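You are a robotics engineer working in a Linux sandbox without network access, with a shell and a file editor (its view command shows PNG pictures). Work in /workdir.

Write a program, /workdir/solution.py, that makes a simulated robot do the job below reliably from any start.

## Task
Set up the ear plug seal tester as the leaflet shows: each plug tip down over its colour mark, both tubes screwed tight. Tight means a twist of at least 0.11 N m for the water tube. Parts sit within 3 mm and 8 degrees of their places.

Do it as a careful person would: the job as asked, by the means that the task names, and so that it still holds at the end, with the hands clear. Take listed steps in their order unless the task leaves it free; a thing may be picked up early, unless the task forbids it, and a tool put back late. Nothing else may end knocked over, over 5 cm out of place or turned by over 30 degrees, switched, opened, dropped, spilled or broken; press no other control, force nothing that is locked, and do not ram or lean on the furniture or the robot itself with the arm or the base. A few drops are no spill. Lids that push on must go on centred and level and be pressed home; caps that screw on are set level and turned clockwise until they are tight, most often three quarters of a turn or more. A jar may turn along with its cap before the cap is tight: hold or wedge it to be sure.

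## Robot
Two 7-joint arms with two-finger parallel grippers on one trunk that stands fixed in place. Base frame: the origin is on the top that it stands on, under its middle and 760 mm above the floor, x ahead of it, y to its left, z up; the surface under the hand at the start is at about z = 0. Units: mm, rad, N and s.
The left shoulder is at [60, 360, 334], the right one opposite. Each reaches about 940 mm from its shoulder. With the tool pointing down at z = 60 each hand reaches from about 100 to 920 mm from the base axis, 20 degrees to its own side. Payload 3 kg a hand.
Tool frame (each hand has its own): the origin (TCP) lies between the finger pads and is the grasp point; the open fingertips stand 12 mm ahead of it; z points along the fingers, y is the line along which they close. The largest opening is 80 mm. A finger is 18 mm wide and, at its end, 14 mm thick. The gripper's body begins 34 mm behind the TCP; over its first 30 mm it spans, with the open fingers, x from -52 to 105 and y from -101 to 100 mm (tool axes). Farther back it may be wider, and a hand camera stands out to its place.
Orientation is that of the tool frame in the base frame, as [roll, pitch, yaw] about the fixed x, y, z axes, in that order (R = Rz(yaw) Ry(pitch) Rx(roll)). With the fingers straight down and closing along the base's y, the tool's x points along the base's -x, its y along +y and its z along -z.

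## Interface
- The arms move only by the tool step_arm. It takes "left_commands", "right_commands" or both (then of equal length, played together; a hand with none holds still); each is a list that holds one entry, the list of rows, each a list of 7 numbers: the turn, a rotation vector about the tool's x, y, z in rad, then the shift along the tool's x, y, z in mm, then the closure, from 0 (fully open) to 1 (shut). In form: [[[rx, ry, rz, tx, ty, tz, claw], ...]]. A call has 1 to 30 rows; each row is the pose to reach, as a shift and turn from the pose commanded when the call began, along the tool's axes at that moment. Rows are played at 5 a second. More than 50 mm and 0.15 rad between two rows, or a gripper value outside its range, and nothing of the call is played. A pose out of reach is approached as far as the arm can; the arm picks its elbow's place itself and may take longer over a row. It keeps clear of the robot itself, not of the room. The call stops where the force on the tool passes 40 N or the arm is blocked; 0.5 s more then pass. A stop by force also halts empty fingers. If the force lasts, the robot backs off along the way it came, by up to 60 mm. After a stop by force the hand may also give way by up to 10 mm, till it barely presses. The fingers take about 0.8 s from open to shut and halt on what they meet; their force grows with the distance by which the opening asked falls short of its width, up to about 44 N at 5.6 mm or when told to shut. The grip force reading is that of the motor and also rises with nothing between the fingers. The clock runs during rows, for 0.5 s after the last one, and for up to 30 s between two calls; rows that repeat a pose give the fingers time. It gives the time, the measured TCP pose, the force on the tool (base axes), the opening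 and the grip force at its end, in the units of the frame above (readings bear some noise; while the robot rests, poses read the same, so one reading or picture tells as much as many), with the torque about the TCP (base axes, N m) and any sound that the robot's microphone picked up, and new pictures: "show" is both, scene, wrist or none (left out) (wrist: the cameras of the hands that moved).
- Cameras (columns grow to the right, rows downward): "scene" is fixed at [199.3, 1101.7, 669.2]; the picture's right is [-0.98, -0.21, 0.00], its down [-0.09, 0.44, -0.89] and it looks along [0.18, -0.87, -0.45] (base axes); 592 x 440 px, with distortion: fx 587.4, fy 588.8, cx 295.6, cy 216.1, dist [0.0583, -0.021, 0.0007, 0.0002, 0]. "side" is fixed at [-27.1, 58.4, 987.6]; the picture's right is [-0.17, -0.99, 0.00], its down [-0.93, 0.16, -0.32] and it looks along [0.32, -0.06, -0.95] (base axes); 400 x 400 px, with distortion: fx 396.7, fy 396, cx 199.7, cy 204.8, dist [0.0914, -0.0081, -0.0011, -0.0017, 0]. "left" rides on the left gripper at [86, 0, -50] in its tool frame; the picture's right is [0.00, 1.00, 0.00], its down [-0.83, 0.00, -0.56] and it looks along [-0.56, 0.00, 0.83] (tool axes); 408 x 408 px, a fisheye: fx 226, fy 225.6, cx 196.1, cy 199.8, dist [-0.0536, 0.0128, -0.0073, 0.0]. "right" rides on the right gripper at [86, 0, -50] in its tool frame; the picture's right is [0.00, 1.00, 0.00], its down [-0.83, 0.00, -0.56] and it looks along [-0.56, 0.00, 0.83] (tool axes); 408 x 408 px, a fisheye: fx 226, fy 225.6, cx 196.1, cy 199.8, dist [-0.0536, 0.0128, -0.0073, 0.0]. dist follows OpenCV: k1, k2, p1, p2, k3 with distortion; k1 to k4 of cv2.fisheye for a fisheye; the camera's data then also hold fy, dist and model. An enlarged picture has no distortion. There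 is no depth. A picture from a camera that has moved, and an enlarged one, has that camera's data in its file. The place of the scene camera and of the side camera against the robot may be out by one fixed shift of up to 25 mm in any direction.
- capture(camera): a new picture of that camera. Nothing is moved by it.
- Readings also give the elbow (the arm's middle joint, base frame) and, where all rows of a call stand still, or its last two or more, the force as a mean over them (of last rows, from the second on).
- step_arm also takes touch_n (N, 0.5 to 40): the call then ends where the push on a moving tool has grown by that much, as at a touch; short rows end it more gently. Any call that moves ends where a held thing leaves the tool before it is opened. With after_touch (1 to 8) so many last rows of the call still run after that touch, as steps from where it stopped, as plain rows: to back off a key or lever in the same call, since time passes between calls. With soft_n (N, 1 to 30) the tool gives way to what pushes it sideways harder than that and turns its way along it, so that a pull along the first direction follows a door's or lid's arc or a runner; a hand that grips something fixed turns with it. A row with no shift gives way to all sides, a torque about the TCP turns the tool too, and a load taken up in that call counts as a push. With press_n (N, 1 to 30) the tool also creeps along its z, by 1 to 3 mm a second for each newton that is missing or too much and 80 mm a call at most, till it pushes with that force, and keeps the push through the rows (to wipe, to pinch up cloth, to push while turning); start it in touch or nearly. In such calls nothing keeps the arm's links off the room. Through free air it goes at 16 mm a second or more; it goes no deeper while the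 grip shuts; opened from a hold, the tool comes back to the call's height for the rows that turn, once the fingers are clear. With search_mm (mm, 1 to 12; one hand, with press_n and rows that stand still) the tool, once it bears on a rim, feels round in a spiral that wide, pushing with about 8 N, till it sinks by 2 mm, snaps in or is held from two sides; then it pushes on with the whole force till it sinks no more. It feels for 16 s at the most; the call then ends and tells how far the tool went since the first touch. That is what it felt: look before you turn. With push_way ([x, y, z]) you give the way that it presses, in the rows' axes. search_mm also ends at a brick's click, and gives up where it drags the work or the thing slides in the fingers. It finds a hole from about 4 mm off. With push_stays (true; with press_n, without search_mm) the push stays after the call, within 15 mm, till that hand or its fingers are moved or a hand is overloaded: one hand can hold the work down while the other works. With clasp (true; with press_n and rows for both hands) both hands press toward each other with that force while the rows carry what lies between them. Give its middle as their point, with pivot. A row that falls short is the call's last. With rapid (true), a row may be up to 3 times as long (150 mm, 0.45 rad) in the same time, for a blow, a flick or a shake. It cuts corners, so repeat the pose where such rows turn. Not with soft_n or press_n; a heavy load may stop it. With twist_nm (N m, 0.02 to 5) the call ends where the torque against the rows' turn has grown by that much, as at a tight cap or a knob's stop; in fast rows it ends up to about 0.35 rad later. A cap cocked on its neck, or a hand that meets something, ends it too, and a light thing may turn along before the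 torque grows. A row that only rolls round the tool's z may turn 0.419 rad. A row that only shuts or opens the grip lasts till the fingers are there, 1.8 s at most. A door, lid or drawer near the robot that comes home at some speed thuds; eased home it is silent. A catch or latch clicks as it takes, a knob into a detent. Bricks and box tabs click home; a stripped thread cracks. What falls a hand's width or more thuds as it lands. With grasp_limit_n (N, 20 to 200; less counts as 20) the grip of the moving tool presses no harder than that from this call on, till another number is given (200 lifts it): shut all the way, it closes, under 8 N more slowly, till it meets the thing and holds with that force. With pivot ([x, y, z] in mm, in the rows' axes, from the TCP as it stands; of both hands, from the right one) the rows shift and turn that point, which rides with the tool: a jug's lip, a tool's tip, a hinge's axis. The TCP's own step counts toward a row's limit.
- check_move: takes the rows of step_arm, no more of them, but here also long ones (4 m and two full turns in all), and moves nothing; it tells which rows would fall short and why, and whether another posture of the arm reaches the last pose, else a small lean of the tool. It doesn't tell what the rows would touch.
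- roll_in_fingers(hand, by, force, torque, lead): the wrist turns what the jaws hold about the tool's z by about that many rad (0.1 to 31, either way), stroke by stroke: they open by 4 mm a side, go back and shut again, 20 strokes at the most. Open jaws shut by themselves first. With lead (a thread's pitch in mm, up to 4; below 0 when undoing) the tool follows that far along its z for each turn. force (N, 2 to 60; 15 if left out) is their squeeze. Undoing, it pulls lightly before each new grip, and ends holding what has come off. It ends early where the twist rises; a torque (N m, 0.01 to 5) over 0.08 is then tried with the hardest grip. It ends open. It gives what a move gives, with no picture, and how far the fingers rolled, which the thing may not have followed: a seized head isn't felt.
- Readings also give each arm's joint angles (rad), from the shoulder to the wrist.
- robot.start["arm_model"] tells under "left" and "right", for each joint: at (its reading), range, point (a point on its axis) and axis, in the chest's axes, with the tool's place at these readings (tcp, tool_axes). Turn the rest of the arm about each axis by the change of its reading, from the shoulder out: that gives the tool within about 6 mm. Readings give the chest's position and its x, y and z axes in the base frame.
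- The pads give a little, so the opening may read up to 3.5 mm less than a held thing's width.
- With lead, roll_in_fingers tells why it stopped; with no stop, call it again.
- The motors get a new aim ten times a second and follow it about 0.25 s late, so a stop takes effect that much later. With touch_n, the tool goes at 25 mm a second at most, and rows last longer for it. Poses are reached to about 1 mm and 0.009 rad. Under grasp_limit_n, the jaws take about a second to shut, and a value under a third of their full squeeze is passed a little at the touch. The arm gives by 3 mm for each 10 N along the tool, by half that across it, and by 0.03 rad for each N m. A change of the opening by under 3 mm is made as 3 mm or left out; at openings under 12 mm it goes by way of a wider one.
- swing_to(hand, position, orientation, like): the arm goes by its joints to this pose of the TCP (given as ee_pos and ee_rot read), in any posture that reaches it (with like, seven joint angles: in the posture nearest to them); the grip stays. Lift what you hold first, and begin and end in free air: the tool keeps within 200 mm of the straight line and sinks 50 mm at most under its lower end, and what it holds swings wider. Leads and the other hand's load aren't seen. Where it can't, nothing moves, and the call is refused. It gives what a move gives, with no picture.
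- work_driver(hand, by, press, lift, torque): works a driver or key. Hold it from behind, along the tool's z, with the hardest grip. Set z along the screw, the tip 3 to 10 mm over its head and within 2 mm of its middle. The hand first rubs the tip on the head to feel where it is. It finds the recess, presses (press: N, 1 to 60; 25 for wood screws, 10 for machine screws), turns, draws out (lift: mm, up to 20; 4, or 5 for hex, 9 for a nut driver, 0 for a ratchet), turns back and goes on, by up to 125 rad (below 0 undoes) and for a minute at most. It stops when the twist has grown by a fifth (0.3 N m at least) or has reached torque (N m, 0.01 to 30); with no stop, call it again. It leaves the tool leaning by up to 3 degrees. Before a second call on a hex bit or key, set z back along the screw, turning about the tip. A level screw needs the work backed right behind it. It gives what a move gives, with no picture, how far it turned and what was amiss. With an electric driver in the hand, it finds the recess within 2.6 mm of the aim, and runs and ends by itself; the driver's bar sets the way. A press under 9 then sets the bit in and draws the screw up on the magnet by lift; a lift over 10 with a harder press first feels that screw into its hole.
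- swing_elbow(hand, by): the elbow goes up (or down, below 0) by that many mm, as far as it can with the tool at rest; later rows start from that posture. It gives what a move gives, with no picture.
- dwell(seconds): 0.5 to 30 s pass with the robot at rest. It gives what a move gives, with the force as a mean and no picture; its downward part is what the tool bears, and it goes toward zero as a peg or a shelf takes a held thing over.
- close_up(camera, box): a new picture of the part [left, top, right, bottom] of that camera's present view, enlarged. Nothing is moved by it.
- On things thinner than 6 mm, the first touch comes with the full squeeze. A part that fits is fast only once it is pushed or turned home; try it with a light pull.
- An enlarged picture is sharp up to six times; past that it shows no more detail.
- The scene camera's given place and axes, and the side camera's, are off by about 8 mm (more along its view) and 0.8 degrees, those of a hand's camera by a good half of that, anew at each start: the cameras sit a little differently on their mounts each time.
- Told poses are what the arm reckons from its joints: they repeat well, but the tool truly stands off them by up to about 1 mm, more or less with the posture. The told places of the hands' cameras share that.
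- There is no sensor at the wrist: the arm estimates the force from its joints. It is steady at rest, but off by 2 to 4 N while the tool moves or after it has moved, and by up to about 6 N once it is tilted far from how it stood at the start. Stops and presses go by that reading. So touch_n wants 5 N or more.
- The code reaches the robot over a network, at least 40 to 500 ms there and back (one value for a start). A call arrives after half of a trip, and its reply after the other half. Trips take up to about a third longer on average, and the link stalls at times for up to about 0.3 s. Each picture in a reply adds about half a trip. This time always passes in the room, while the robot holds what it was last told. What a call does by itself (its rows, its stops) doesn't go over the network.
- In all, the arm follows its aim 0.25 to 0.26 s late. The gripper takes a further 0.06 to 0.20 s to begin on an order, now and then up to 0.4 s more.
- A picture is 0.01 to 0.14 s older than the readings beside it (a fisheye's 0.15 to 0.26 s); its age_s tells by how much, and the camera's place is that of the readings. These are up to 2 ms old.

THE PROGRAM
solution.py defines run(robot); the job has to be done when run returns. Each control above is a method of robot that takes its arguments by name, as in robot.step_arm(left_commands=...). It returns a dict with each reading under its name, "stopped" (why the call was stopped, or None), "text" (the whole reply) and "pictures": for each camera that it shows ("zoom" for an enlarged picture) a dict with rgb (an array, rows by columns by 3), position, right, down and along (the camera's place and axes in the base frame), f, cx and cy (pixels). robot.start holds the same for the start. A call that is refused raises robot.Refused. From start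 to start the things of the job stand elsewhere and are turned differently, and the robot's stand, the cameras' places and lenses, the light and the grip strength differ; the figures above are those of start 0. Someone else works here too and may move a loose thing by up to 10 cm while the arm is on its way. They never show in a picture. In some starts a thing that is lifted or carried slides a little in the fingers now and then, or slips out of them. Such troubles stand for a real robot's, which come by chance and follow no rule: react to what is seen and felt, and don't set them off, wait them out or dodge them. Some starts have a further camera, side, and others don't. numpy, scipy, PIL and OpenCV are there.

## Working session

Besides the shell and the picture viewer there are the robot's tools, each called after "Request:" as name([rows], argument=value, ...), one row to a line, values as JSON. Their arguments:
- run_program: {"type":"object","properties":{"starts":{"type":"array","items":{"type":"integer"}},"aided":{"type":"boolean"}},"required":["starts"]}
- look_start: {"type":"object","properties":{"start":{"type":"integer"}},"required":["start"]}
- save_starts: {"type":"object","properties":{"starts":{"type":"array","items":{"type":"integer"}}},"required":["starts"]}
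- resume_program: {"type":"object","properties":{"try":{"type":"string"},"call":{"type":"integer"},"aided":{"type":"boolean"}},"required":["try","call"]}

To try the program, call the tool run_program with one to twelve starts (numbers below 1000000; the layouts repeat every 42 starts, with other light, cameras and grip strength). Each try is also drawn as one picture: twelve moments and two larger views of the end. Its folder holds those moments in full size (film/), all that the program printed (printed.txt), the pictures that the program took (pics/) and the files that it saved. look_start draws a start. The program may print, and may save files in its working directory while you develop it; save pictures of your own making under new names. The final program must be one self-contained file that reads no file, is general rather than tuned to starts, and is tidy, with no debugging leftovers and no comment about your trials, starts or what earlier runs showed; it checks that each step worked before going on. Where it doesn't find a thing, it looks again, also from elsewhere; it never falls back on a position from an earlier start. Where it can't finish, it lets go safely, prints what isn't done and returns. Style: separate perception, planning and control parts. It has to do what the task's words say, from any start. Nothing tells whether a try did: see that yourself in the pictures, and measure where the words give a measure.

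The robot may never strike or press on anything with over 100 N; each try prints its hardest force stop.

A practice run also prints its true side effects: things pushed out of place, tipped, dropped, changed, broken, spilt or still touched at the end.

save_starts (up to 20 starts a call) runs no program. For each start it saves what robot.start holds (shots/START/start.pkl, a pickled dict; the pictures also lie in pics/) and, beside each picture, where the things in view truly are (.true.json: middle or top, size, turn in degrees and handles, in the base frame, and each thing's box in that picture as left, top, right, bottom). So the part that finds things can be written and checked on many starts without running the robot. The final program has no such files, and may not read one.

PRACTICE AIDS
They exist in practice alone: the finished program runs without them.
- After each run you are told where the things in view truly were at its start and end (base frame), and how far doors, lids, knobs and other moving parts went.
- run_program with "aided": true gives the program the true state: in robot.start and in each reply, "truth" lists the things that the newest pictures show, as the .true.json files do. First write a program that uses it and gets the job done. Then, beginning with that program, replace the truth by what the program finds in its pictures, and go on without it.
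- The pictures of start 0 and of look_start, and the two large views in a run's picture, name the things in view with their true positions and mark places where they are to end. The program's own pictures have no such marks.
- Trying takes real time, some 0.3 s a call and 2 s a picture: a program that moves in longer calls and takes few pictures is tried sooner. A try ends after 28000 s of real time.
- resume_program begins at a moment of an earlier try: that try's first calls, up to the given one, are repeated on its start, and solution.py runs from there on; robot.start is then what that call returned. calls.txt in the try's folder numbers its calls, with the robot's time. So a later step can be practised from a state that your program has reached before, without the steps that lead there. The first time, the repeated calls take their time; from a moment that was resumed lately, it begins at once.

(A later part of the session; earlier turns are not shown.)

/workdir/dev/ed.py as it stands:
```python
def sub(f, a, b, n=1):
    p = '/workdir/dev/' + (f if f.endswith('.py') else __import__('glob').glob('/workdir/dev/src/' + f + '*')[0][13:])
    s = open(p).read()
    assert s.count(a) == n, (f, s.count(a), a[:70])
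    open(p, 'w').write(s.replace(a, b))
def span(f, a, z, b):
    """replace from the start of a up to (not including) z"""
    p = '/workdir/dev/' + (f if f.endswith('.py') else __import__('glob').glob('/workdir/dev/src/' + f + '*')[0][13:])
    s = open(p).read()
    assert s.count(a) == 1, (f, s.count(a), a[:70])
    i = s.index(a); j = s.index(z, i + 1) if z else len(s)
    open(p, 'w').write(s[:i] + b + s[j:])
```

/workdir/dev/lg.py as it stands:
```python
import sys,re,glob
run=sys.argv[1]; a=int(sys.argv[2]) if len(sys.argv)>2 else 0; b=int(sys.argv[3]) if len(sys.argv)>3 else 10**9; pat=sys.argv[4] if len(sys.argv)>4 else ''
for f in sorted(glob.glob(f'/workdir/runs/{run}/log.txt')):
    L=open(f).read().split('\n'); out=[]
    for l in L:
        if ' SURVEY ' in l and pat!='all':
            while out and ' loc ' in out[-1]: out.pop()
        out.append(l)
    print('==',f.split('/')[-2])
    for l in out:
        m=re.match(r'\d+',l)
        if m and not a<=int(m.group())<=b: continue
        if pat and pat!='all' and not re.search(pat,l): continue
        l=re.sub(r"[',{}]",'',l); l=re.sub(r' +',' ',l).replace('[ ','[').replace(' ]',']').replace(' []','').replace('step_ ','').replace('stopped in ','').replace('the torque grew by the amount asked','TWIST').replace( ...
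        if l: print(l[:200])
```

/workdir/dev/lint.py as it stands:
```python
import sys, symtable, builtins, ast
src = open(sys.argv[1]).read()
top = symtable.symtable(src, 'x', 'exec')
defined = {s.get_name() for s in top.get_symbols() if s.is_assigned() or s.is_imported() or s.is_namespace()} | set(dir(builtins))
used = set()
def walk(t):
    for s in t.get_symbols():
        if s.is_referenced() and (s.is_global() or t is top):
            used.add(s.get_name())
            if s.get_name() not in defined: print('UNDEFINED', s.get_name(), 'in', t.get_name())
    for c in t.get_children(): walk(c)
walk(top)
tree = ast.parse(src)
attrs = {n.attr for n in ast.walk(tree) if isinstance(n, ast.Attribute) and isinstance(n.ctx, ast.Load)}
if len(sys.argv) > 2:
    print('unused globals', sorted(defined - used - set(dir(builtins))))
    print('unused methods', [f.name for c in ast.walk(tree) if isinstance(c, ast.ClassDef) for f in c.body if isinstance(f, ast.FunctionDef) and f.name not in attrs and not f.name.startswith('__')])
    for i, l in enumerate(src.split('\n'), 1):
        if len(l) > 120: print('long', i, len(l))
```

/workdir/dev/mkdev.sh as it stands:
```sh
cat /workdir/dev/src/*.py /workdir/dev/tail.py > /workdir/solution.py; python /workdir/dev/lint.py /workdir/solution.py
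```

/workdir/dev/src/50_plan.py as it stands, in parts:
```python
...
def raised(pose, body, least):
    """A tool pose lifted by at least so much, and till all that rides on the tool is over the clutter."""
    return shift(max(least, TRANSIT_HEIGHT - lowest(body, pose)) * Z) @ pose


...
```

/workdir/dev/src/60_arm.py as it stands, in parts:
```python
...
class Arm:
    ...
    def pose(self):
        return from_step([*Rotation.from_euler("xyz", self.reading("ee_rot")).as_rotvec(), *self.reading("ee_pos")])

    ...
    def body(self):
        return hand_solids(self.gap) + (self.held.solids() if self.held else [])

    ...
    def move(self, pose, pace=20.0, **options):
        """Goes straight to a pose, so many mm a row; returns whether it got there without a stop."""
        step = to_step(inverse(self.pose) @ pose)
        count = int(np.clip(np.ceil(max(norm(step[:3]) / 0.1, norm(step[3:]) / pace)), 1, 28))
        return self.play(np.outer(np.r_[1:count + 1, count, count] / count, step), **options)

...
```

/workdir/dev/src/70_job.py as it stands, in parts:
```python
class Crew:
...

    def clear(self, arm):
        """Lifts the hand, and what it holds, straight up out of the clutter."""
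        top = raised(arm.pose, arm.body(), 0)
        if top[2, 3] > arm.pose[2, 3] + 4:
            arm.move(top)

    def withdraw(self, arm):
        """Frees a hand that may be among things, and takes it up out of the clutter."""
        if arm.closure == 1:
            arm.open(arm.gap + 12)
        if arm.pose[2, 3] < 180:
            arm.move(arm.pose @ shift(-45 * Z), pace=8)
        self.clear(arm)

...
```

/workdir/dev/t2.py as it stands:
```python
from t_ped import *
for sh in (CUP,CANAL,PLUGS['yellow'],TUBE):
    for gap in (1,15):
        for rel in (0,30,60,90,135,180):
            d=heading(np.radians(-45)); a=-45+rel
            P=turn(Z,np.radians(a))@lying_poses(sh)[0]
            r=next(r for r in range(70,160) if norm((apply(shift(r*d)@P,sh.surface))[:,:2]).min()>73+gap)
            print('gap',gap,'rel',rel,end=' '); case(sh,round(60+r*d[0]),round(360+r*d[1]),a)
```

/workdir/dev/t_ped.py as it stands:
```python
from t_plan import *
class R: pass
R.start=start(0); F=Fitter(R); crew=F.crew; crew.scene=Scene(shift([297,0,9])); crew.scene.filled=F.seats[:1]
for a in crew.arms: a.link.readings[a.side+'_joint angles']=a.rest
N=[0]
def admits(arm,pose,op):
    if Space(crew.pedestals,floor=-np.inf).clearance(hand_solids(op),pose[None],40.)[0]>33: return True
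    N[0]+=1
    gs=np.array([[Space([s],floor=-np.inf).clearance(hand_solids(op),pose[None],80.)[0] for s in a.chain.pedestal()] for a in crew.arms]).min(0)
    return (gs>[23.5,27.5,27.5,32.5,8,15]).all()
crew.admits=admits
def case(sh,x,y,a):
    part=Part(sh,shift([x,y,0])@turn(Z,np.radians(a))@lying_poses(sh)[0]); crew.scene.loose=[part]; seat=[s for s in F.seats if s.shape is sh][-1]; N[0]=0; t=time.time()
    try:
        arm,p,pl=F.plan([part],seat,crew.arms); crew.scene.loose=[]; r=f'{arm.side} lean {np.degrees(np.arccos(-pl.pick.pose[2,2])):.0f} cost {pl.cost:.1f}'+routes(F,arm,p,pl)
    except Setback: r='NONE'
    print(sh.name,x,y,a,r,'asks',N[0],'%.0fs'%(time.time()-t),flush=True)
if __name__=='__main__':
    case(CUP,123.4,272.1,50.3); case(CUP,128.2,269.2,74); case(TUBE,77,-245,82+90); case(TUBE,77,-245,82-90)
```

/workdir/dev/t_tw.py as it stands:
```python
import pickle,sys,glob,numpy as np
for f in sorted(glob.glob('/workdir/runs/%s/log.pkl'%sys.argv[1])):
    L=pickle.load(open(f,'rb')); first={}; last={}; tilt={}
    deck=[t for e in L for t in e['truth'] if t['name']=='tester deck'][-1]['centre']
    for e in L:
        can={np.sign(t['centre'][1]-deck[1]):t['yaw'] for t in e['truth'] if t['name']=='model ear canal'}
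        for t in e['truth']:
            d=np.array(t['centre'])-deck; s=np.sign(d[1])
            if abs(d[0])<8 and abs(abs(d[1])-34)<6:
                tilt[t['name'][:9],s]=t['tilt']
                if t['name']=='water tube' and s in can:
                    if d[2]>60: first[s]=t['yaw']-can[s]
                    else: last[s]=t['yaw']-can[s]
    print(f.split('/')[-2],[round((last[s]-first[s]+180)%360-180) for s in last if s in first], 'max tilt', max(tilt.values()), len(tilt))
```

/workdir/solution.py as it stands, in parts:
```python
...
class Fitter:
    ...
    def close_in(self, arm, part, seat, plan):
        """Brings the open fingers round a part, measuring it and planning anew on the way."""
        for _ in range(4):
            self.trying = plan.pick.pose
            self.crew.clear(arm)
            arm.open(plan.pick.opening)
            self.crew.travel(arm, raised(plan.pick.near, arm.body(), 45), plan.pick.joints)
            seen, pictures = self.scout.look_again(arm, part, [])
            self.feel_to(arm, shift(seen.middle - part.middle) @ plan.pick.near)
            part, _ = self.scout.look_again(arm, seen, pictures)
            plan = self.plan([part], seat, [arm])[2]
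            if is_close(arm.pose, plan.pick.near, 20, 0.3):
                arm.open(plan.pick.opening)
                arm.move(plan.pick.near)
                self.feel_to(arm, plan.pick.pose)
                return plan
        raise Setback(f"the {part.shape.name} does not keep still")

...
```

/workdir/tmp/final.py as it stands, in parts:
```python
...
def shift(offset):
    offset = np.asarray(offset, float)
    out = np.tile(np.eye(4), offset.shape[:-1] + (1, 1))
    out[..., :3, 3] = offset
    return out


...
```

Request:
resume_program(try="030_start220056", call=325, aided=true)

```text
start 220056: the program ran to its end; ended at 1409 s after 1471 calls; force stops 0; side effects: tester cup is still touched; picture: runs/033_start220056/film.png
truly, at the start (base frame, mm): tester deck middle [373.0, 259.0, 27.0], turned 90.0 degrees; drip cup middle [285.0, 297.0, 29.0], turned 169.0 degrees; model ear canal middle [302.0, -225.0, 24.0], turned -179.0 degrees; test ear plug middle [323.0, -343.0, 24.0], turned -64.0 degrees; drip cup middle [315.0, 367.0, 24.0], turned -1.0 degrees; model ear canal middle [192.0, -220.0, 15.0], turned 158.0 degrees; test ear plug middle [218.0, -5.0, 24.0], turned -152.0 degrees; water tube middle [381.0, -127.0, 46.0], turned 176.0 degrees; water tube middle [240.0, -316.0, 46.0], turned -102.0 degrees; tester leaflet middle [560.0, 135.0, 133.0], turned -90.0 degrees; ear plug case lid middle [653.0, -137.0, 28.0], turned to 26.0 degrees (shut 0.0, open 170.0); ear plug case middle [655.0, -136.0, 8.0], turned -73.0 degrees; three-flange ear plug middle [709.0, -181.0, 6.0], turned 68.0 degrees; three-flange ear plug middle [687.0, -71.0, 6.0], turned -67.0 degrees; usb plug middle [540.0, -426.0, 47.0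], turned -154.0 degrees; blue parts board middle [325.0, 0.0, 14.0], turned -90.0 degrees
truly, at the end (base frame, mm): tester deck middle [373.0, 259.0, 27.0], turned 90.0 degrees; drip cup middle [119.0, 276.0, 18.0], turned -57.0 degrees; model ear canal middle [302.0, -225.0, 24.0], turned -179.0 degrees; test ear plug middle [323.0, -343.0, 24.0], turned -64.0 degrees; drip cup middle [297.0, 34.0, 38.0], turned 45.0 degrees; model ear canal middle [192.0, -220.0, 15.0], turned 158.0 degrees; test ear plug middle [218.0, -5.0, 24.0], turned -152.0 degrees; water tube middle [381.0, -127.0, 46.0], turned 176.0 degrees; water tube middle [240.0, -316.0, 46.0], turned -102.0 degrees; camera swivel arm middle [306.0, -585.0, 383.0], turned to -0.0 degrees (shut -90.0, open 90.0); camera head middle [303.0, -596.0, 386.0], turned to -0.0 degrees (shut -45.0, open 45.0); pocket camera middle [300.0, -601.0, 334.0], turned -112.0 degrees; mobile phone middle [253.0, -655.0, 324.0], turned -112.0 degrees; table tripod middle [301.0, -578.0, 182.0], turned -90.0 degrees
truly, parts that move: ear plug case lid turns from 0 (shut) to 170 (open) degrees: 26 at the start, 26 to 26 on the way, 26 at the end; right mouse button slides from 0 (shut) to 1 (open) mm: -0 at the start, -0 to -0 on the way, -0 at the end; camera head turns from -45 (shut) to 45 (open) degrees: -0 at the start, -0 to -0 on the way, -0 at the end; mouse wheel turns from 0 (shut) to 360 (open) degrees: -0 at the start, -0 to -0 on the way, -0 at the end; left mouse button slides from 0 (shut) to 1 (open) mm: -0 at the start, -0 to -0 on the way, -0 at the end; camera swivel arm turns from -90 (shut) to 90 (open) degrees: -0 at the start, -0 to -0 on the way, -0 at the end
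Setback: the arm found no clear way.
Setback: no drip cup was found within reach.
Setback: no drip cup was found within reach.
Setback: no drip cup was found within reach.
Setback: no drip cup was found within reach.
Setback: no drip cup was found within reach.
Setback: no drip cup was found within reach.
Setback: no drip cup was found within reach.
Setback: no drip cup was found within reach.
Setback: no drip cup was found within reach.
Setback: no drip cup was found within reach.
Setback: no drip cup was found within reach.
Setback: no drip cup was found within reach.
Setback: no drip cup was found within reach.
Setback: no drip cup was found within reach.
Setback: no drip cup was found within reach.
Not fitted: drip cup, deck, ear canal, ear canal, yellow plug, black plug, water tube, water tube.
t 1409 wall 1951 pics 514
```

```bash
cd /workdir/dev; export OMP_NUM_THREADS=1; python lg.py '033_start220056' 0 330 all > ../tmp/o.txt; grep -c CHECK ../tmp/o.txt; grep -v "loc \(tube\|canal\|deck\|yellow\|black\)\|tester\|CHECK" ../tmp/o.txt | head -40 | cut -c1-330; cat ../tmp/ped.txt
```

```text
169
== 033_start220056
15 344 cal left (yellow black) [296.9 0.2 9.]
28 361 cal right (yellow black) [297. 0. 9.]
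46 365 loc cup [297.8 34.3 38.1] t0 r0.67 | err [0.8 0.3 0.1] t0 #23
60 385 loc cup [122.9 271.4 17.6] t90 r0.54 | err [-0.1 -0.6 -0.4] t90 #34
60 385 SURVEY 9/9 cpu 19
60 385 PLAN left cup final lean -0 [0. 0. 34.] open 54 cost 0.5/0.8 cpu 1
64 398 loc cup [297.6 33.9 37.4] t0 r0.64 | err [0.6 -0.1 -0.6] t0 #35
66 401 loc cup [297.6 33.9 37.4] t0 r0.49 | err [0.6 -0.1 -0.6] t0 #36
66 401 PLAN left cup final lean -0 [0. 0. 34.] open 54 cost -0.8/-1.6 cpu 0
70 408 l grip: 30 [296.7 34.2 52.0] [0.9 1.0 2.8] [0.03 0.03 0.0] 34.4 q7 0.01
76 414 held cup [297.8 33.8 117.8] t0 r0.39 | err [-0.2 -0.2 -1.2] t0 #38
80 419 held cup [297. 34.3 52.5] t0 r0.46 | err [0. -0.7 -0.5] t0 #40
82 423 l touch_n: 6 [296.3 34.4 51.6] [2.1 2.1 2.8] [-0.28 -0.04 -0.17] 34.4 q7 0.01 [row 6: TOUCH]
83 425 l press_n: 6 [296.4 34.3 51.6] [1.3 2.6 5.7] [-0.25 -0.07 -0.16] 34.4 q7 0.02
88 430 seat cup [296.8 34.3 37.4] t0 r0.48 | err [-0.2 0.3 -0.6] t0 #42
171 430 PLAN left cup [367.5 -270.3 26.6] lean -90 [-13.4 4. 20.] open 71 cost 2.3/19.4 cpu 33
179 481 loc cup [123.2 272. 17.6] t90 r0.52 | err [0.2 0. -0.4] t90 #43
181 486 loc cup [123. 272. 17.5] t90 r0.39 | err [0. 0. -0.5] t90 #44
193 486 PLAN left cup [367.5 -270.3 26.6] lean -90 [-13.4 4. 20.] open 58 cost 2.1/16.6 cpu 10
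198 503 loc cup [122.9 271.8 17.5] t90 r0.53 | err [-0.1 -0.2 -0.5] t90 #45
200 508 loc cup [122.7 271.9 17.8] t90 r0.50 | err [-0.3 -0.1 -0.2] t90 #46
240 508 PLAN left cup [367.5 -270.3 26.6] lean -90 [-13.4 4. 20.] open 71 cost 2.0/19.2 cpu 11
245 528 loc cup [123.1 271.8 17.6] t90 r0.51 | err [0.1 -0.2 -0.4] t90 #47
247 533 loc cup [122.9 272. 17.9] t90 r0.48 | err [-0.1 0. -0.1] t90 #48
281 533 PLAN left cup [367.5 -270.3 26.6] lean -90 [-13.4 4. 20.] open 71 cost 1.0/18.1 cpu 12
285 554 l grip: 30 [126.8 264.0 30.4] [-4.8 -3.3 2.2] [0.02 -0.47 -0.32] 39.6 q7 0.68
286 555 l [126.8 264.0 30.4] [-4.8 -3.2 2.4] [0.01 -0.47 -0.3] 39.6 q7 0.68 ["left hand out of reach approached as far as the arm can: row 2 (row 2: the arm would meet the robots body; s"]
287 556 l [126.8 264.0 30.4] [-4.9 -3.2 2.3] [0.01 -0.49 -0.31] 39.6 q7 0.68 ["left hand out of reach approached as far as the arm can: row 1 (row 1: the arm would meet the robots body; s"]
287 556 NOROUTE [-0.41 0.84 0.98 2.8 -0.88 1.32 0.68] [0.92 0.71 0.2 1.57 -0.17 0.88 -0.12] [-29.4 65.1] [-40.6 14.1]
287 556 SETBACK the arm found no clear way
288 556 l [126.8 264.0 30.3] [-4.9 -3.3 2.4] [0.01 -0.49 -0.3] 39.6 q7 0.68 ["left hand out of reach approached as far as the arm can: row 1 (row 1: the arm would meet the robots body; s"]
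288 556 NOROUTE [-0.41 0.84 0.98 2.8 -0.88 1.32 0.68] [-0.85 0.79 1.55 2.9 -0.64 1.56 0.61] [-29.4 61.2] [-40.6 -2.8]
288 556 SETBACK the arm found no clear way
297 569 seat cup [296.7 34.5 37.5] t0 r0.64 | err [-0.3 0.5 -0.5] t0 #50
301 573 seat cup [290.8 -35.1 46.] t6 r0.14 | err [-6.2 -69.1 8.] t0 #52
317 578 loc cup [119.4 275.8 17.6] t90 r0.49 | err [0.4 -0.2 -0.4] t90 #66
gap 1 rel 0 drip cup 127 293 -45 NONE asks 0 25s
gap 1 rel 30 drip cup 131 289 -15 NONE asks 42 27s
gap 1 rel 60 drip cup 131 289 15 NONE asks 18 34s
gap 1 rel 90 drip cup 125 295 45 NONE asks 0 30s
gap 1 rel 135 drip cup 131 289 90 NONE asks 34 26s
gap 1 rel 180 drip cup 126 294 135 NONE asks 60 24s
gap 15 rel 0 drip cup 137 283 -45 right lean 30 cost 6.8 asks 1 2s
gap 15 rel 30 drip cup 141 279 -15 right lean 33 cost 8.3 asks 6 2s
gap 15 rel 60 drip cup 141 279 15 left lean 52 cost 17.6 asks 43 19s
gap 15 rel 90 drip cup 135 285 45 right lean 52 cost 15.3 asks 19 18s
gap 15 rel 135 drip cup 141 279 90 left lean 50 cost 20.3 asks 79 34s
gap 15 rel 180 drip cup 137 283 135 right lean 52 cost 26.9 asks 10 9s
gap 1 rel 0 ear canal 124 296 -45 NONE asks 0 29s
gap 1 rel 30 ear canal 125 295 -15 NONE asks 0 26s
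gap 1 rel 60 ear canal 124 296 15 NONE asks 0 24s
gap 1 rel 90 ear canal 122 298 45 NONE asks 0 24s
gap 1 rel 135 ear canal 126 294 90 NONE asks 0 25s
gap 1 rel 180 ear canal 124 296 135 NONE asks 0 24s
gap 15 rel 0 ear canal 134 286 -45 NONE asks 55 28s
gap 15 rel 30 ear canal 135 285 -15 NONE asks 14 29s
gap 15 rel 60 ear canal 134 286 15 NONE asks 0 23s
gap 15 rel 90 ear canal 131 289 45 NONE asks 0 24s
gap 15 rel 135 ear canal 136 284 90 NONE asks 12 25s
gap 15 rel 180 ear canal 134 286 135 NONE asks 22 22s
gap 1 rel 0 yellow plug 124 296 -45 NONE asks 0 14s
gap 1 rel 30 yellow plug 123 297 -15 NONE asks 0 13s
gap 1 rel 60 yellow plug 119 301 15 NONE asks 0 13s
gap 1 rel 90 yellow plug 117 303 45 NONE asks 0 13s
gap 1 rel 135 yellow plug 122 298 90 NONE asks 0 12s
gap 1 rel 180 yellow plug 124 296 135 NONE asks 0 11s
gap 15 rel 0 yellow plug 134 286 -45 NONE asks 8 14s
gap 15 rel 30 yellow plug 133 287 -15 NONE asks 0 13s
gap 15 rel 60 yellow plug 129 291 15 NONE asks 0 12s
gap 15 rel 90 yellow plug 127 293 45 NONE asks 0 13s
gap 15 rel 135 yellow plug 131 289 90 NONE asks 0 13s
gap 15 rel 180 yellow plug 134 286 135 NONE asks 0 13s
gap 1 rel 0 water tube 139 281 -45 right lean 40 cost 6.1 asks 4 2s
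gap 1 rel 30 water tube 142 278 -15 right lean 40 cost 5.8 asks 4 1s
gap 1 rel 60 water tube 135 285 15 NONE asks 25 18s
gap 1 rel 90 water tube 124 296 45 NONE asks 2 17s
gap 1 rel 135 water tube 138 282 90 right lean 48 cost 20.2 asks 9 7s
gap 1 rel 180 water tube 139 281 135 right lean 16 cost 13.1 asks 17 5s
gap 15 rel 0 water tube 149 271 -45 right lean 40 cost 5.7 asks 2 2s
gap 15 rel 30 water tube 152 268 -15 right lean 40 cost 5.5 asks 2 2s
gap 15 rel 60 water tube 146 274 15 right lean 40 cost 14.3 asks 7 5s
gap 15 rel 90 water tube 134 286 45 right lean 52 cost 16.0 asks 14 13s
gap 15 rel 135 water tube 148 272 90 right lean 38 cost 15.4 asks 60 8s
gap 15 rel 180 water tube 149 271 135 right lean 16 cost 12.9 asks 1 7s
```

```bash
cd /workdir/dev; cat > e1.py <<'E'
from ed import *
span('70','    def clear(self, arm):','    def withdraw(self, arm):','''    def clear(self, arm):
        """Lifts the hand, and what it holds, out of the clutter; where it cannot rise, it first backs out a little."""
        for retreat in (0, 30, 30):
            if raised(arm.pose, arm.body(), 0)[2, 3] < arm.pose[2, 3] + 4:
                return
            if retreat:
                arm.move(arm.pose @ shift(-retreat * Z), pace=6)
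            arm.move(raised(arm.pose, arm.body(), 0))

''')
E
python e1.py; sh mkdev.sh; sed -n '/def clear(self/,/def swing/p' src/70_job.py
```

```text
    def clear(self, arm):
        """Lifts the hand, and what it holds, out of the clutter; where it cannot rise, it first backs out a little."""
        for retreat in (0, 30, 30):
            if raised(arm.pose, arm.body(), 0)[2, 3] < arm.pose[2, 3] + 4:
                return
            if retreat:
                arm.move(arm.pose @ shift(-retreat * Z), pace=6)
            arm.move(raised(arm.pose, arm.body(), 0))

    def withdraw(self, arm):
        """Frees a hand that may be among things, and takes it up out of the clutter."""
        if arm.closure == 1:
            arm.open(arm.gap + 12)
        if arm.pose[2, 3] < 180:
            arm.move(arm.pose @ shift(-45 * Z), pace=8)
        self.clear(arm)

    def swing(self, arm, goal, pose=None):
```

Request:
resume_program(try="030_start220056", call=325, aided=true)

```text
start 220056: the program ran to its end; ended at 1612 s after 1120 calls; force stops 0; side effects: none; picture: runs/034_start220056/film.png
truly, at the start (base frame, mm): tester deck middle [373.0, 259.0, 27.0], turned 90.0 degrees; drip cup middle [285.0, 297.0, 29.0], turned 169.0 degrees; model ear canal middle [302.0, -225.0, 24.0], turned -179.0 degrees; test ear plug middle [323.0, -343.0, 24.0], turned -64.0 degrees; drip cup middle [315.0, 367.0, 24.0], turned -1.0 degrees; model ear canal middle [192.0, -220.0, 15.0], turned 158.0 degrees; test ear plug middle [218.0, -5.0, 24.0], turned -152.0 degrees; water tube middle [381.0, -127.0, 46.0], turned 176.0 degrees; water tube middle [240.0, -316.0, 46.0], turned -102.0 degrees; tester leaflet middle [560.0, 135.0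, 133.0], turned -90.0 degrees; ear plug case lid middle [653.0, -137.0, 28.0], turned to 26.0 degrees (shut 0.0, open 170.0); ear plug case middle [655.0, -136.0, 8.0], turned -73.0 degrees; three-flange ear plug middle [709.0, -181.0, 6.0], turned 68.0 degrees; three-flange ear plug middle [687.0, -71.0, 6.0], turned -67.0 degrees; usb plug middle [540.0, -426.0, 47.0], turned -154.0 degrees; blue parts board middle [325.0, 0.0, 14.0], turned -90.0 degrees
truly, at the end (base frame, mm): tester deck middle [297.0, 0.0, 77.0], turned 89.0 degrees; drip cup middle [297.0, -34.0, 38.0], turned -136.0 degrees; model ear canal middle [298.0, 34.0, 82.0], turned -133.0 degrees; test ear plug middle [298.0, 34.0, 95.0], turned -63.0 degrees; drip cup middle [298.0, 34.0, 38.0], turned 44.0 degrees; model ear canal middle [297.0, -34.0, 82.0], turned -126.0 degrees; test ear plug middle [297.0, -34.0, 95.0], turned -180.0 degrees; water tube middle [298.0, 34.0, 114.0], turned 129.0 degrees; water tube middle [297.0, -34.0, 114.0], turned -74.0 degrees; camera swivel arm middle [306.0, -585.0, 383.0], turned to -0.0 degrees (shut -90.0, open 90.0); camera head middle [303.0, -596.0, 386.0], turned to -0.0 degrees (shut -45.0, open 45.0); pocket camera middle [300.0, -601.0, 334.0], turned -112.0 degrees; mobile phone middle [253.0, -655.0, 324.0], turned -112.0 degrees; table tripod middle [301.0, -578.0, 182.0], turned -90.0 degrees
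truly, parts that move: ear plug case lid turns from 0 (shut) to 170 (open) degrees: 26 at the start, 26 to 26 on the way, 26 at the end; right mouse button slides from 0 (shut) to 1 (open) mm: -0 at the start, -0 to -0 on the way, -0 at the end; camera head turns from -45 (shut) to 45 (open) degrees: -0 at the start, -0 to -0 on the way, -0 at the end; mouse wheel turns from 0 (shut) to 360 (open) degrees: -0 at the start, -0 to -0 on the way, -0 at the end; left mouse button slides from 0 (shut) to 1 (open) mm: -0 at the start, -0 to -0 on the way, -0 at the end; slash key slides from 0 (shut) to 1 (open) mm: -0 at the start, -0 to -0 on the way, -0 at the end; right key slides from 0 (shut) to 1 (open) mm: -0 at the start, -0 to -0 on the way, -0 at the end; laptop power button slides from 0 (shut) to 1 (open) mm: -0 at the start, -0 to -0 on the way, -0 at the end
Setback: the drip cup does not keep still.
Setback: the deck slipped out of the fingers.
The water tube bore twists of 0.19 and 0.30 N m.
The water tube bore twists of 0.42 and 0.30 N m.
The tester is set up.
t 1612 wall 1602 pics 188
```

```bash
cd /workdir/dev; export OMP_NUM_THREADS=1; python lg.py '034_start220056' 88 700 all > ../tmp/o.txt; grep -c CHECK ../tmp/o.txt; grep -v "loc \(tube\|canal\|deck\|yellow\|black\)\|tester\|CHECK" ../tmp/o.txt | head -48 | cut -c1-250
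```

```text
303
== 034_start220056
88 424 seat cup [296.9 33.7 37.5] t0 r0.46 | err [-0.1 -0.3 -0.5] t0 #42
164 424 PLAN left cup [367. -270.6 26.6] lean -90 [-13.4 4. 20.] open 71 cost 2.3/19.5 cpu 18
172 460 loc cup [122.6 271.8 17.6] t90 r0.52 | err [-0.4 -0.2 -0.4] t90 #43
174 464 loc cup [122.5 271.9 17.8] t90 r0.49 | err [-0.5 -0.1 -0.2] t90 #44
187 464 PLAN left cup [367. -270.6 26.6] lean -90 [-13.4 4. 20.] open 58 cost 2.0/16.5 cpu 10
192 482 loc cup [122.5 271.8 17.6] t90 r0.53 | err [-0.5 -0.2 -0.4] t90 #45
194 486 loc cup [122.4 271.8 17.5] t90 r0.49 | err [-0.6 -0.2 -0.5] t90 #46
234 486 PLAN left cup [367. -270.6 26.6] lean -90 [-13.4 4. 20.] open 71 cost 2.0/19.2 cpu 11
239 506 loc cup [122.6 271.8 17.6] t90 r0.51 | err [-0.4 -0.2 -0.4] t90 #47
241 510 loc cup [122.5 271.9 17.5] t90 r0.51 | err [-0.5 -0.1 -0.5] t90 #48
254 510 PLAN left cup [367. -270.6 26.6] lean -90 [-13.4 4. 20.] open 58 cost 2.1/16.6 cpu 10
259 527 loc cup [122.5 271.6 17.5] t90 r0.54 | err [-0.5 -0.4 -0.5] t90 #49
261 532 loc cup [122.4 271.6 17.5] t90 r0.51 | err [-0.6 -0.4 -0.5] t90 #50
301 532 PLAN left cup [367. -270.6 26.6] lean -90 [-13.4 4. 20.] open 71 cost 2.0/19.2 cpu 14
301 532 SETBACK the cup does not keep still
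309 561 seat cup [297.4 33.6 37.3] t0 r0.67 | err [0.4 -0.4 -0.7] t0 #52
313 565 seat cup [290.9 -33. 45.] t7 r0.23 | err [-6.1 -67. 7.] t0 #54
328 570 loc cup [122.9 272.3 17.6] t90 r0.55 | err [-0.1 0.3 -0.4] t90 #67
345 583 SURVEY 8/8 cpu 9
431 583 PLAN right cup [367. -270.6 26.6] lean -90 [-13.4 -4. 20.] open 71 cost 1.7/19.3 cpu 18
437 623 loc cup [122.6 272. 17.6] t90 r0.50 | err [-0.4 -0. -0.4] t90 #82
439 627 loc cup [123.1 271.8 17.6] t90 r0.37 | err [0.1 -0.2 -0.4] t90 #83
474 627 PLAN right cup [367. -270.6 26.6] lean -90 [-13.4 -4. 20.] open 71 cost 0.4/17.9 cpu 11
478 648 r grip: 30 [129.4 261.2 25.5] [0.9 1.4 -1.4] [0.13 0.2 -0.02] 42.4 q7 -0.63
486 664 r touch_n: 6 [387.7 -269.5 41.2] [-1.0 1.5 0.9] [-0.08 -0.11 -0.09] 39.6 q7 -0.86 [row 4: TOUCH]
490 671 PLAN right cup [386.5 -215.3 9.] lean -36 [-4. 0. 34.] open 54 cost 0.6/4.7 cpu 3
495 681 loc cup [386.7 -265.4 26.6] t90 r0.56 | err [-0.3 -0.4 -0.4] t90 #84
497 686 loc cup [386.7 -265.5 26.8] t90 r0.53 | err [-0.3 -0.5 -0.2] t90 #85
497 686 PLAN right cup [386.5 -215.3 9.] lean -36 [0. 0. 34.] open 54 cost -0.2/3.7 cpu 0
501 693 r grip: 30 [400.5 -261.6 26.5] [0.3 1.5 -1.0] [0.24 0.03 -0.1] 34.4 q7 0.08
507 703 held cup [386.4 -215.3 118.1] t0 r0.53 | err [-0.6 0.7 0.1] t1 #86
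510 709 held cup [386.7 -215.6 38.7] t0 r0.53 | err [-0.3 0.4 -0.3] t1 #87
512 712 r touch_n: 6 [386.2 -214.8 43.3] [0.8 1.1 0.2] [0.1 0.1 0.02] 34.4 q7 -2.91 [row 5: TOUCH]
514 716 PLAN right cup final lean -0 [0. 0. 34.] open 54 cost 0.5/0.9 cpu 1
520 723 loc cup [387.5 -215. 28.8] t0 r0.58 | err [0.5 -0. -0.2] t0 #88
522 727 loc cup [387.4 -215. 28.8] t0 r0.47 | err [0.4 0. -0.2] t0 #89
522 727 PLAN right cup final lean -0 [0. 0. 34.] open 54 cost -0.7/-0.3 cpu 0
526 733 r grip: 30 [387.1 -215.0 42.7] [-0.5 1.1 -0.1] [-0.15 -0.14 -0.14] 34.4 q7 -2.40
532 740 held cup [297.4 -34.4 118.2] t0 r0.47 | err [0.4 0.6 -0.8] t0 #91
536 745 held cup [297.1 -33.8 51.8] t0 r0.56 | err [0.1 0.2 -0.2] t0 #93
538 749 r touch_n: 6 [297.1 -33.3 53.6] [-0.1 0.2 -0.2] [0.0 -0.06 -0.06] 34.4 q7 -1.37 [row 5: TOUCH]
539 751 r press_n: 6 [296.9 -33.1 51.9] [-1.6 -1.4 6.7] [-0.25 -0.09 0.0] 34.4 q7 -1.37
544 755 seat cup [296.7 -33.1 38.] t0 r0.62 | err [-0.3 0.9 -0.] t0 #95
544 755 PLAN right deck final lean -0 [0. 0. 13.4] open 66 cost 0.2/0.4 cpu 0
551 766 PLAN right deck final lean -0 [0. 0. 13.4] open 66 cost -1.0/-0.8 cpu 0
555 773 r grip: 200 [373.0 259.0 30.7] [-1.2 0.6 0.1] [0.12 -0.17 0.0] 47.6 q7 -0.47
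557 776 r [372.6 258.4 112.4] [-1.0 1.2 -1.1] [-0.01 -0.16 0.07] 15.2 q7 -0.46 [row 6: the held thing left the tool]
```

```bash
cd /workdir/dev; export OMP_NUM_THREADS=1; pgrep -af "python t2.py"; cat > e1.py <<'E'
from ed import *
sub('70','f"the {part.shape.name} does not keep still"','f"the hand could not line up with the {part.shape.name}"')
E
python e1.py; grep -n "line up with\|for retreat\|perched\|excess\|around(96" src/*.py | cut -c1-150; cat src/*.py > ../solution.py; python lint.py ../solution.py x; awk 'length>120' ../solution.py; wc -l ../solution.py; sed -n 1,40p ../solution.py; grep -n "open(\|pickle\|truth\|print(" ../solution.py | grep -v "arm.open\|def open"
```

```text
src/20_edges.py:235:        poses = turn(Z, around(96))
src/30_scene.py:127:    perched = min(guess.surface()[:, 2].min(), free.surface()[:, 2].min()) > BOARD_LEVEL + PIN_TOP
src/30_scene.py:128:    part = flat if flat.score > (1 if perched else 0.85) * free.score else free
src/60_arm.py:130:    def shut(self, width, force, excess=0.0):
src/60_arm.py:131:        """Closes the fingers; returns whether they have met a thing of the given width, or wider by an excess."""
src/60_arm.py:134:        return width - 3.8 < self.gap < width + 1.4 + excess
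src/70_job.py:33:        for retreat in (0, 30, 30):
src/70_job.py:240:        admits, spins = functools.partial(self.crew.admits, arm), around(96 if cramped else 24)
src/70_job.py:280:        raise Setback(f"the hand could not line up with the {part.shape.name}")
unused globals ['plug_shape', 'run']
unused methods []
1997 ../solution.py
"""Sets up the ear plug seal tester: cups, deck, ear canals, plugs and water tubes, in that order.

Units are mm, rad, N and s. A pose is a 4 x 4 matrix in the base frame unless it is named otherwise.
"""
import collections
import functools
import heapq
import itertools
from dataclasses import dataclass

import cv2
import numpy as np
from numpy.lib.stride_tricks import sliding_window_view
from scipy.optimize import least_squares
from scipy.spatial.transform import Rotation

# ======================================================================================
# Geometry
# ======================================================================================

X, Y, Z = np.eye(3)


def norm(v):
    return np.linalg.norm(v, axis=-1)


def unit(v):
    return v / np.maximum(norm(v), 1e-12)[..., None]


def turn(axis, angle, centre=(0.0, 0.0, 0.0)):
    """The pose (or poses, for many angles) that turns about an axis through a centre."""
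    angle = np.asarray(angle, float)[..., None, None]
    cross = np.cross(np.eye(3), axis)
    out = np.tile(np.eye(4), angle.shape[:-2] + (1, 1))
    out[..., :3, :3] += np.sin(angle) * cross + (1 - np.cos(angle)) * (cross @ cross)
    out[..., :3, 3] = centre - out[..., :3, :3] @ centre
    return out

1871:                print(f"The water tube bore twists of {twists[-2]:.2f} and {twists[-1]:.2f} N m.")
1977:                print(f"Setback: {setback}.")
1987:                print(f"The {arm.side} arm is not at rest: {setback}.")
1989:        print(f"Not fitted: {undone}." if undone else "The tester is set up.")
```

```bash
cd /workdir/dev; export OMP_NUM_THREADS=1; python t_tw.py '03[04]_*' 2>&1 | tail -20 | cut -c1-200; for r in 030_start901539 030_start649761; do python lg.py $r 0 2000 all > ../tmp/o.txt; grep -i "twist" ../tmp/o.txt | cut -c1-150 | tail -32; done
```

```text
030_start144548 [0, 0] max tilt 0 8
Traceback (most recent call last):
  File "/workdir/dev/t_tw.py", line 14, in <module>
    print(f.split('/')[-2],[round((last[s]-first[s]+180)%360-180) for s in last if s in first], 'max tilt', max(tilt.values()), len(tilt))
                                                                                                            ~~~^^^^^^^^^^^^^^^
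ValueError: max() iterable argument is empty
433 766 l twist_nm: 0.2 [297.0 33.9 141.7] [0.5 1.8 -0.7] [-0.32 0.11 0.13] 32.6 q7 -2.80
439 784 l twist_nm: 0.2 [297.7 33.8 139.8] [0.3 0.6 0.3] [-0.06 0.04 0.32] 32.6 q7 -2.79
445 802 l twist_nm: 0.2 [297.6 34.3 138.8] [0.6 0.5 -1.4] [0.07 0.12 0.29] 32.6 q7 -2.81
451 814 l twist_nm: 0.2 [297.2 34.2 138.7] [0.5 0.1 -0.9] [0.05 0.09 0.16] 32.8 q7 1.33 [row 5: TWIST]
453 818 TWISTED 20 0.00
456 824 TWISTED 20 0.00
459 829 TWISTED 20 0.00
462 834 TWISTED 20 0.00
465 840 TWISTED 20 0.00
468 846 TWISTED 20 -0.01
471 851 TWISTED 20 0.02
474 857 TWISTED 20 -0.01
480 874 l twist_nm: 0.2 [297.0 34.2 137.8] [-0.6 -1.1 0.0] [0.06 0.14 0.21] 33.7 q7 -1.51 [row 23: TWIST]
482 877 TWISTED 24 0.18
485 883 TWISTED 24 0.20
545 1006 r twist_nm: 0.2 [297.3 -33.5 141.1] [-0.9 1.2 1.3] [-0.02 -0.02 0.13] 32.6 q7 1.19
551 1027 r twist_nm: 0.2 [297.2 -34.4 140.1] [-1.4 1.0 0.9] [0.02 -0.21 0.28] 32.6 q7 1.14 [row 30: TWIST]
557 1045 r twist_nm: 0.2 [297.3 -34.0 138.8] [-0.7 0.5 0.4] [-0.18 -0.02 0.17] 33.2 q7 1.23
563 1060 r twist_nm: 0.2 [297.4 -34.1 137.9] [0.1 0.5 0.6] [0.02 -0.08 0.28] 33.0 q7 -0.90 [row 17: TWIST]
565 1064 TWISTED 20 0.00
568 1069 TWISTED 20 0.01
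571 1075 TWISTED 20 -0.02
574 1081 TWISTED 20 0.01
577 1086 TWISTED 20 -0.02
580 1092 TWISTED 20 0.01
583 1098 TWISTED 20 0.00
586 1103 TWISTED 20 0.02
592 1116 r twist_nm: 0.2 [297.3 -34.4 137.7] [0.2 -0.7 -1.3] [0.19 -0.23 0.08] 32.6 q7 -2.16 [row 10: TWIST]
594 1120 TWISTED 24 0.17
597 1126 TWISTED 24 0.15
600 1131 TWISTED 24 0.19
603 1137 TWISTED 24 0.47
347 542 l twist_nm: 0.2 [297.5 34.5 140.8] [-2.1 -0.8 -1.2] [0.07 -0.2 -0.03] 33.1 q7 -2.80
353 559 l twist_nm: 0.2 [297.5 33.8 139.6] [-1.6 -0.8 -0.2] [0.13 -0.07 -0.09] 33.1 q7 -2.79
359 575 l twist_nm: 0.2 [296.8 34.7 138.2] [-2.4 -0.3 1.0] [0.11 -0.14 -0.01] 32.8 q7 -2.80
365 590 l twist_nm: 0.2 [297.4 34.3 137.0] [-2.3 -0.5 0.5] [0.27 -0.17 0.14] 32.8 q7 -2.79
371 600 l twist_nm: 0.2 [297.5 35.3 136.7] [-2.0 0.3 1.6] [-0.06 0.04 -0.11] 32.8 q7 1.84 [row 2: TWIST]
373 604 TWISTED 20 0.54
376 608 TWISTED 20 0.38
411 664 l twist_nm: 0.2 [296.6 -34.5 143.4] [-2.5 -1.2 0.0] [0.3 -0.23 0.08] 33.6 q7 1.14 [row 6: TWIST]
417 676 l twist_nm: 0.2 [296.6 -34.0 142.8] [-1.3 0.5 -1.1] [-0.11 -0.1 0.03] 33.3 q7 0.67 [row 9: TWIST]
423 696 l twist_nm: 0.2 [297.2 -34.1 141.3] [-2.0 -0.9 -0.1] [0.23 -0.06 0.08] 33.1 q7 -2.64 [row 30: TWIST]
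429 712 l twist_nm: 0.2 [297.1 -34.3 140.1] [-2.8 0.5 3.1] [0.13 -0.08 -0.05] 33.1 q7 -2.73
435 727 l twist_nm: 0.2 [297.1 -33.6 137.8] [-2.6 -0.1 1.4] [0.16 -0.24 -0.19] 33.3 q7 -2.75
441 743 l twist_nm: 0.2 [297.3 -34.0 137.1] [-1.6 -0.3 0.0] [0.09 -0.34 -0.16] 33.6 q7 -0.75 [row 18: TWIST]
443 746 TWISTED 20 0.12
446 751 TWISTED 20 0.18
449 756 TWISTED 20 0.19
```

```bash
cd /workdir/dev; cp ../solution.py final_v2.py; md5sum ../solution.py; tail -8 ../solution.py
```

```text
15fe512de842da7dbe04d167b5f9eaf2  ../solution.py


def run(robot):
    fitter = Fitter(robot)
    try:
        fitter.work()
    finally:
        fitter.finish()
```

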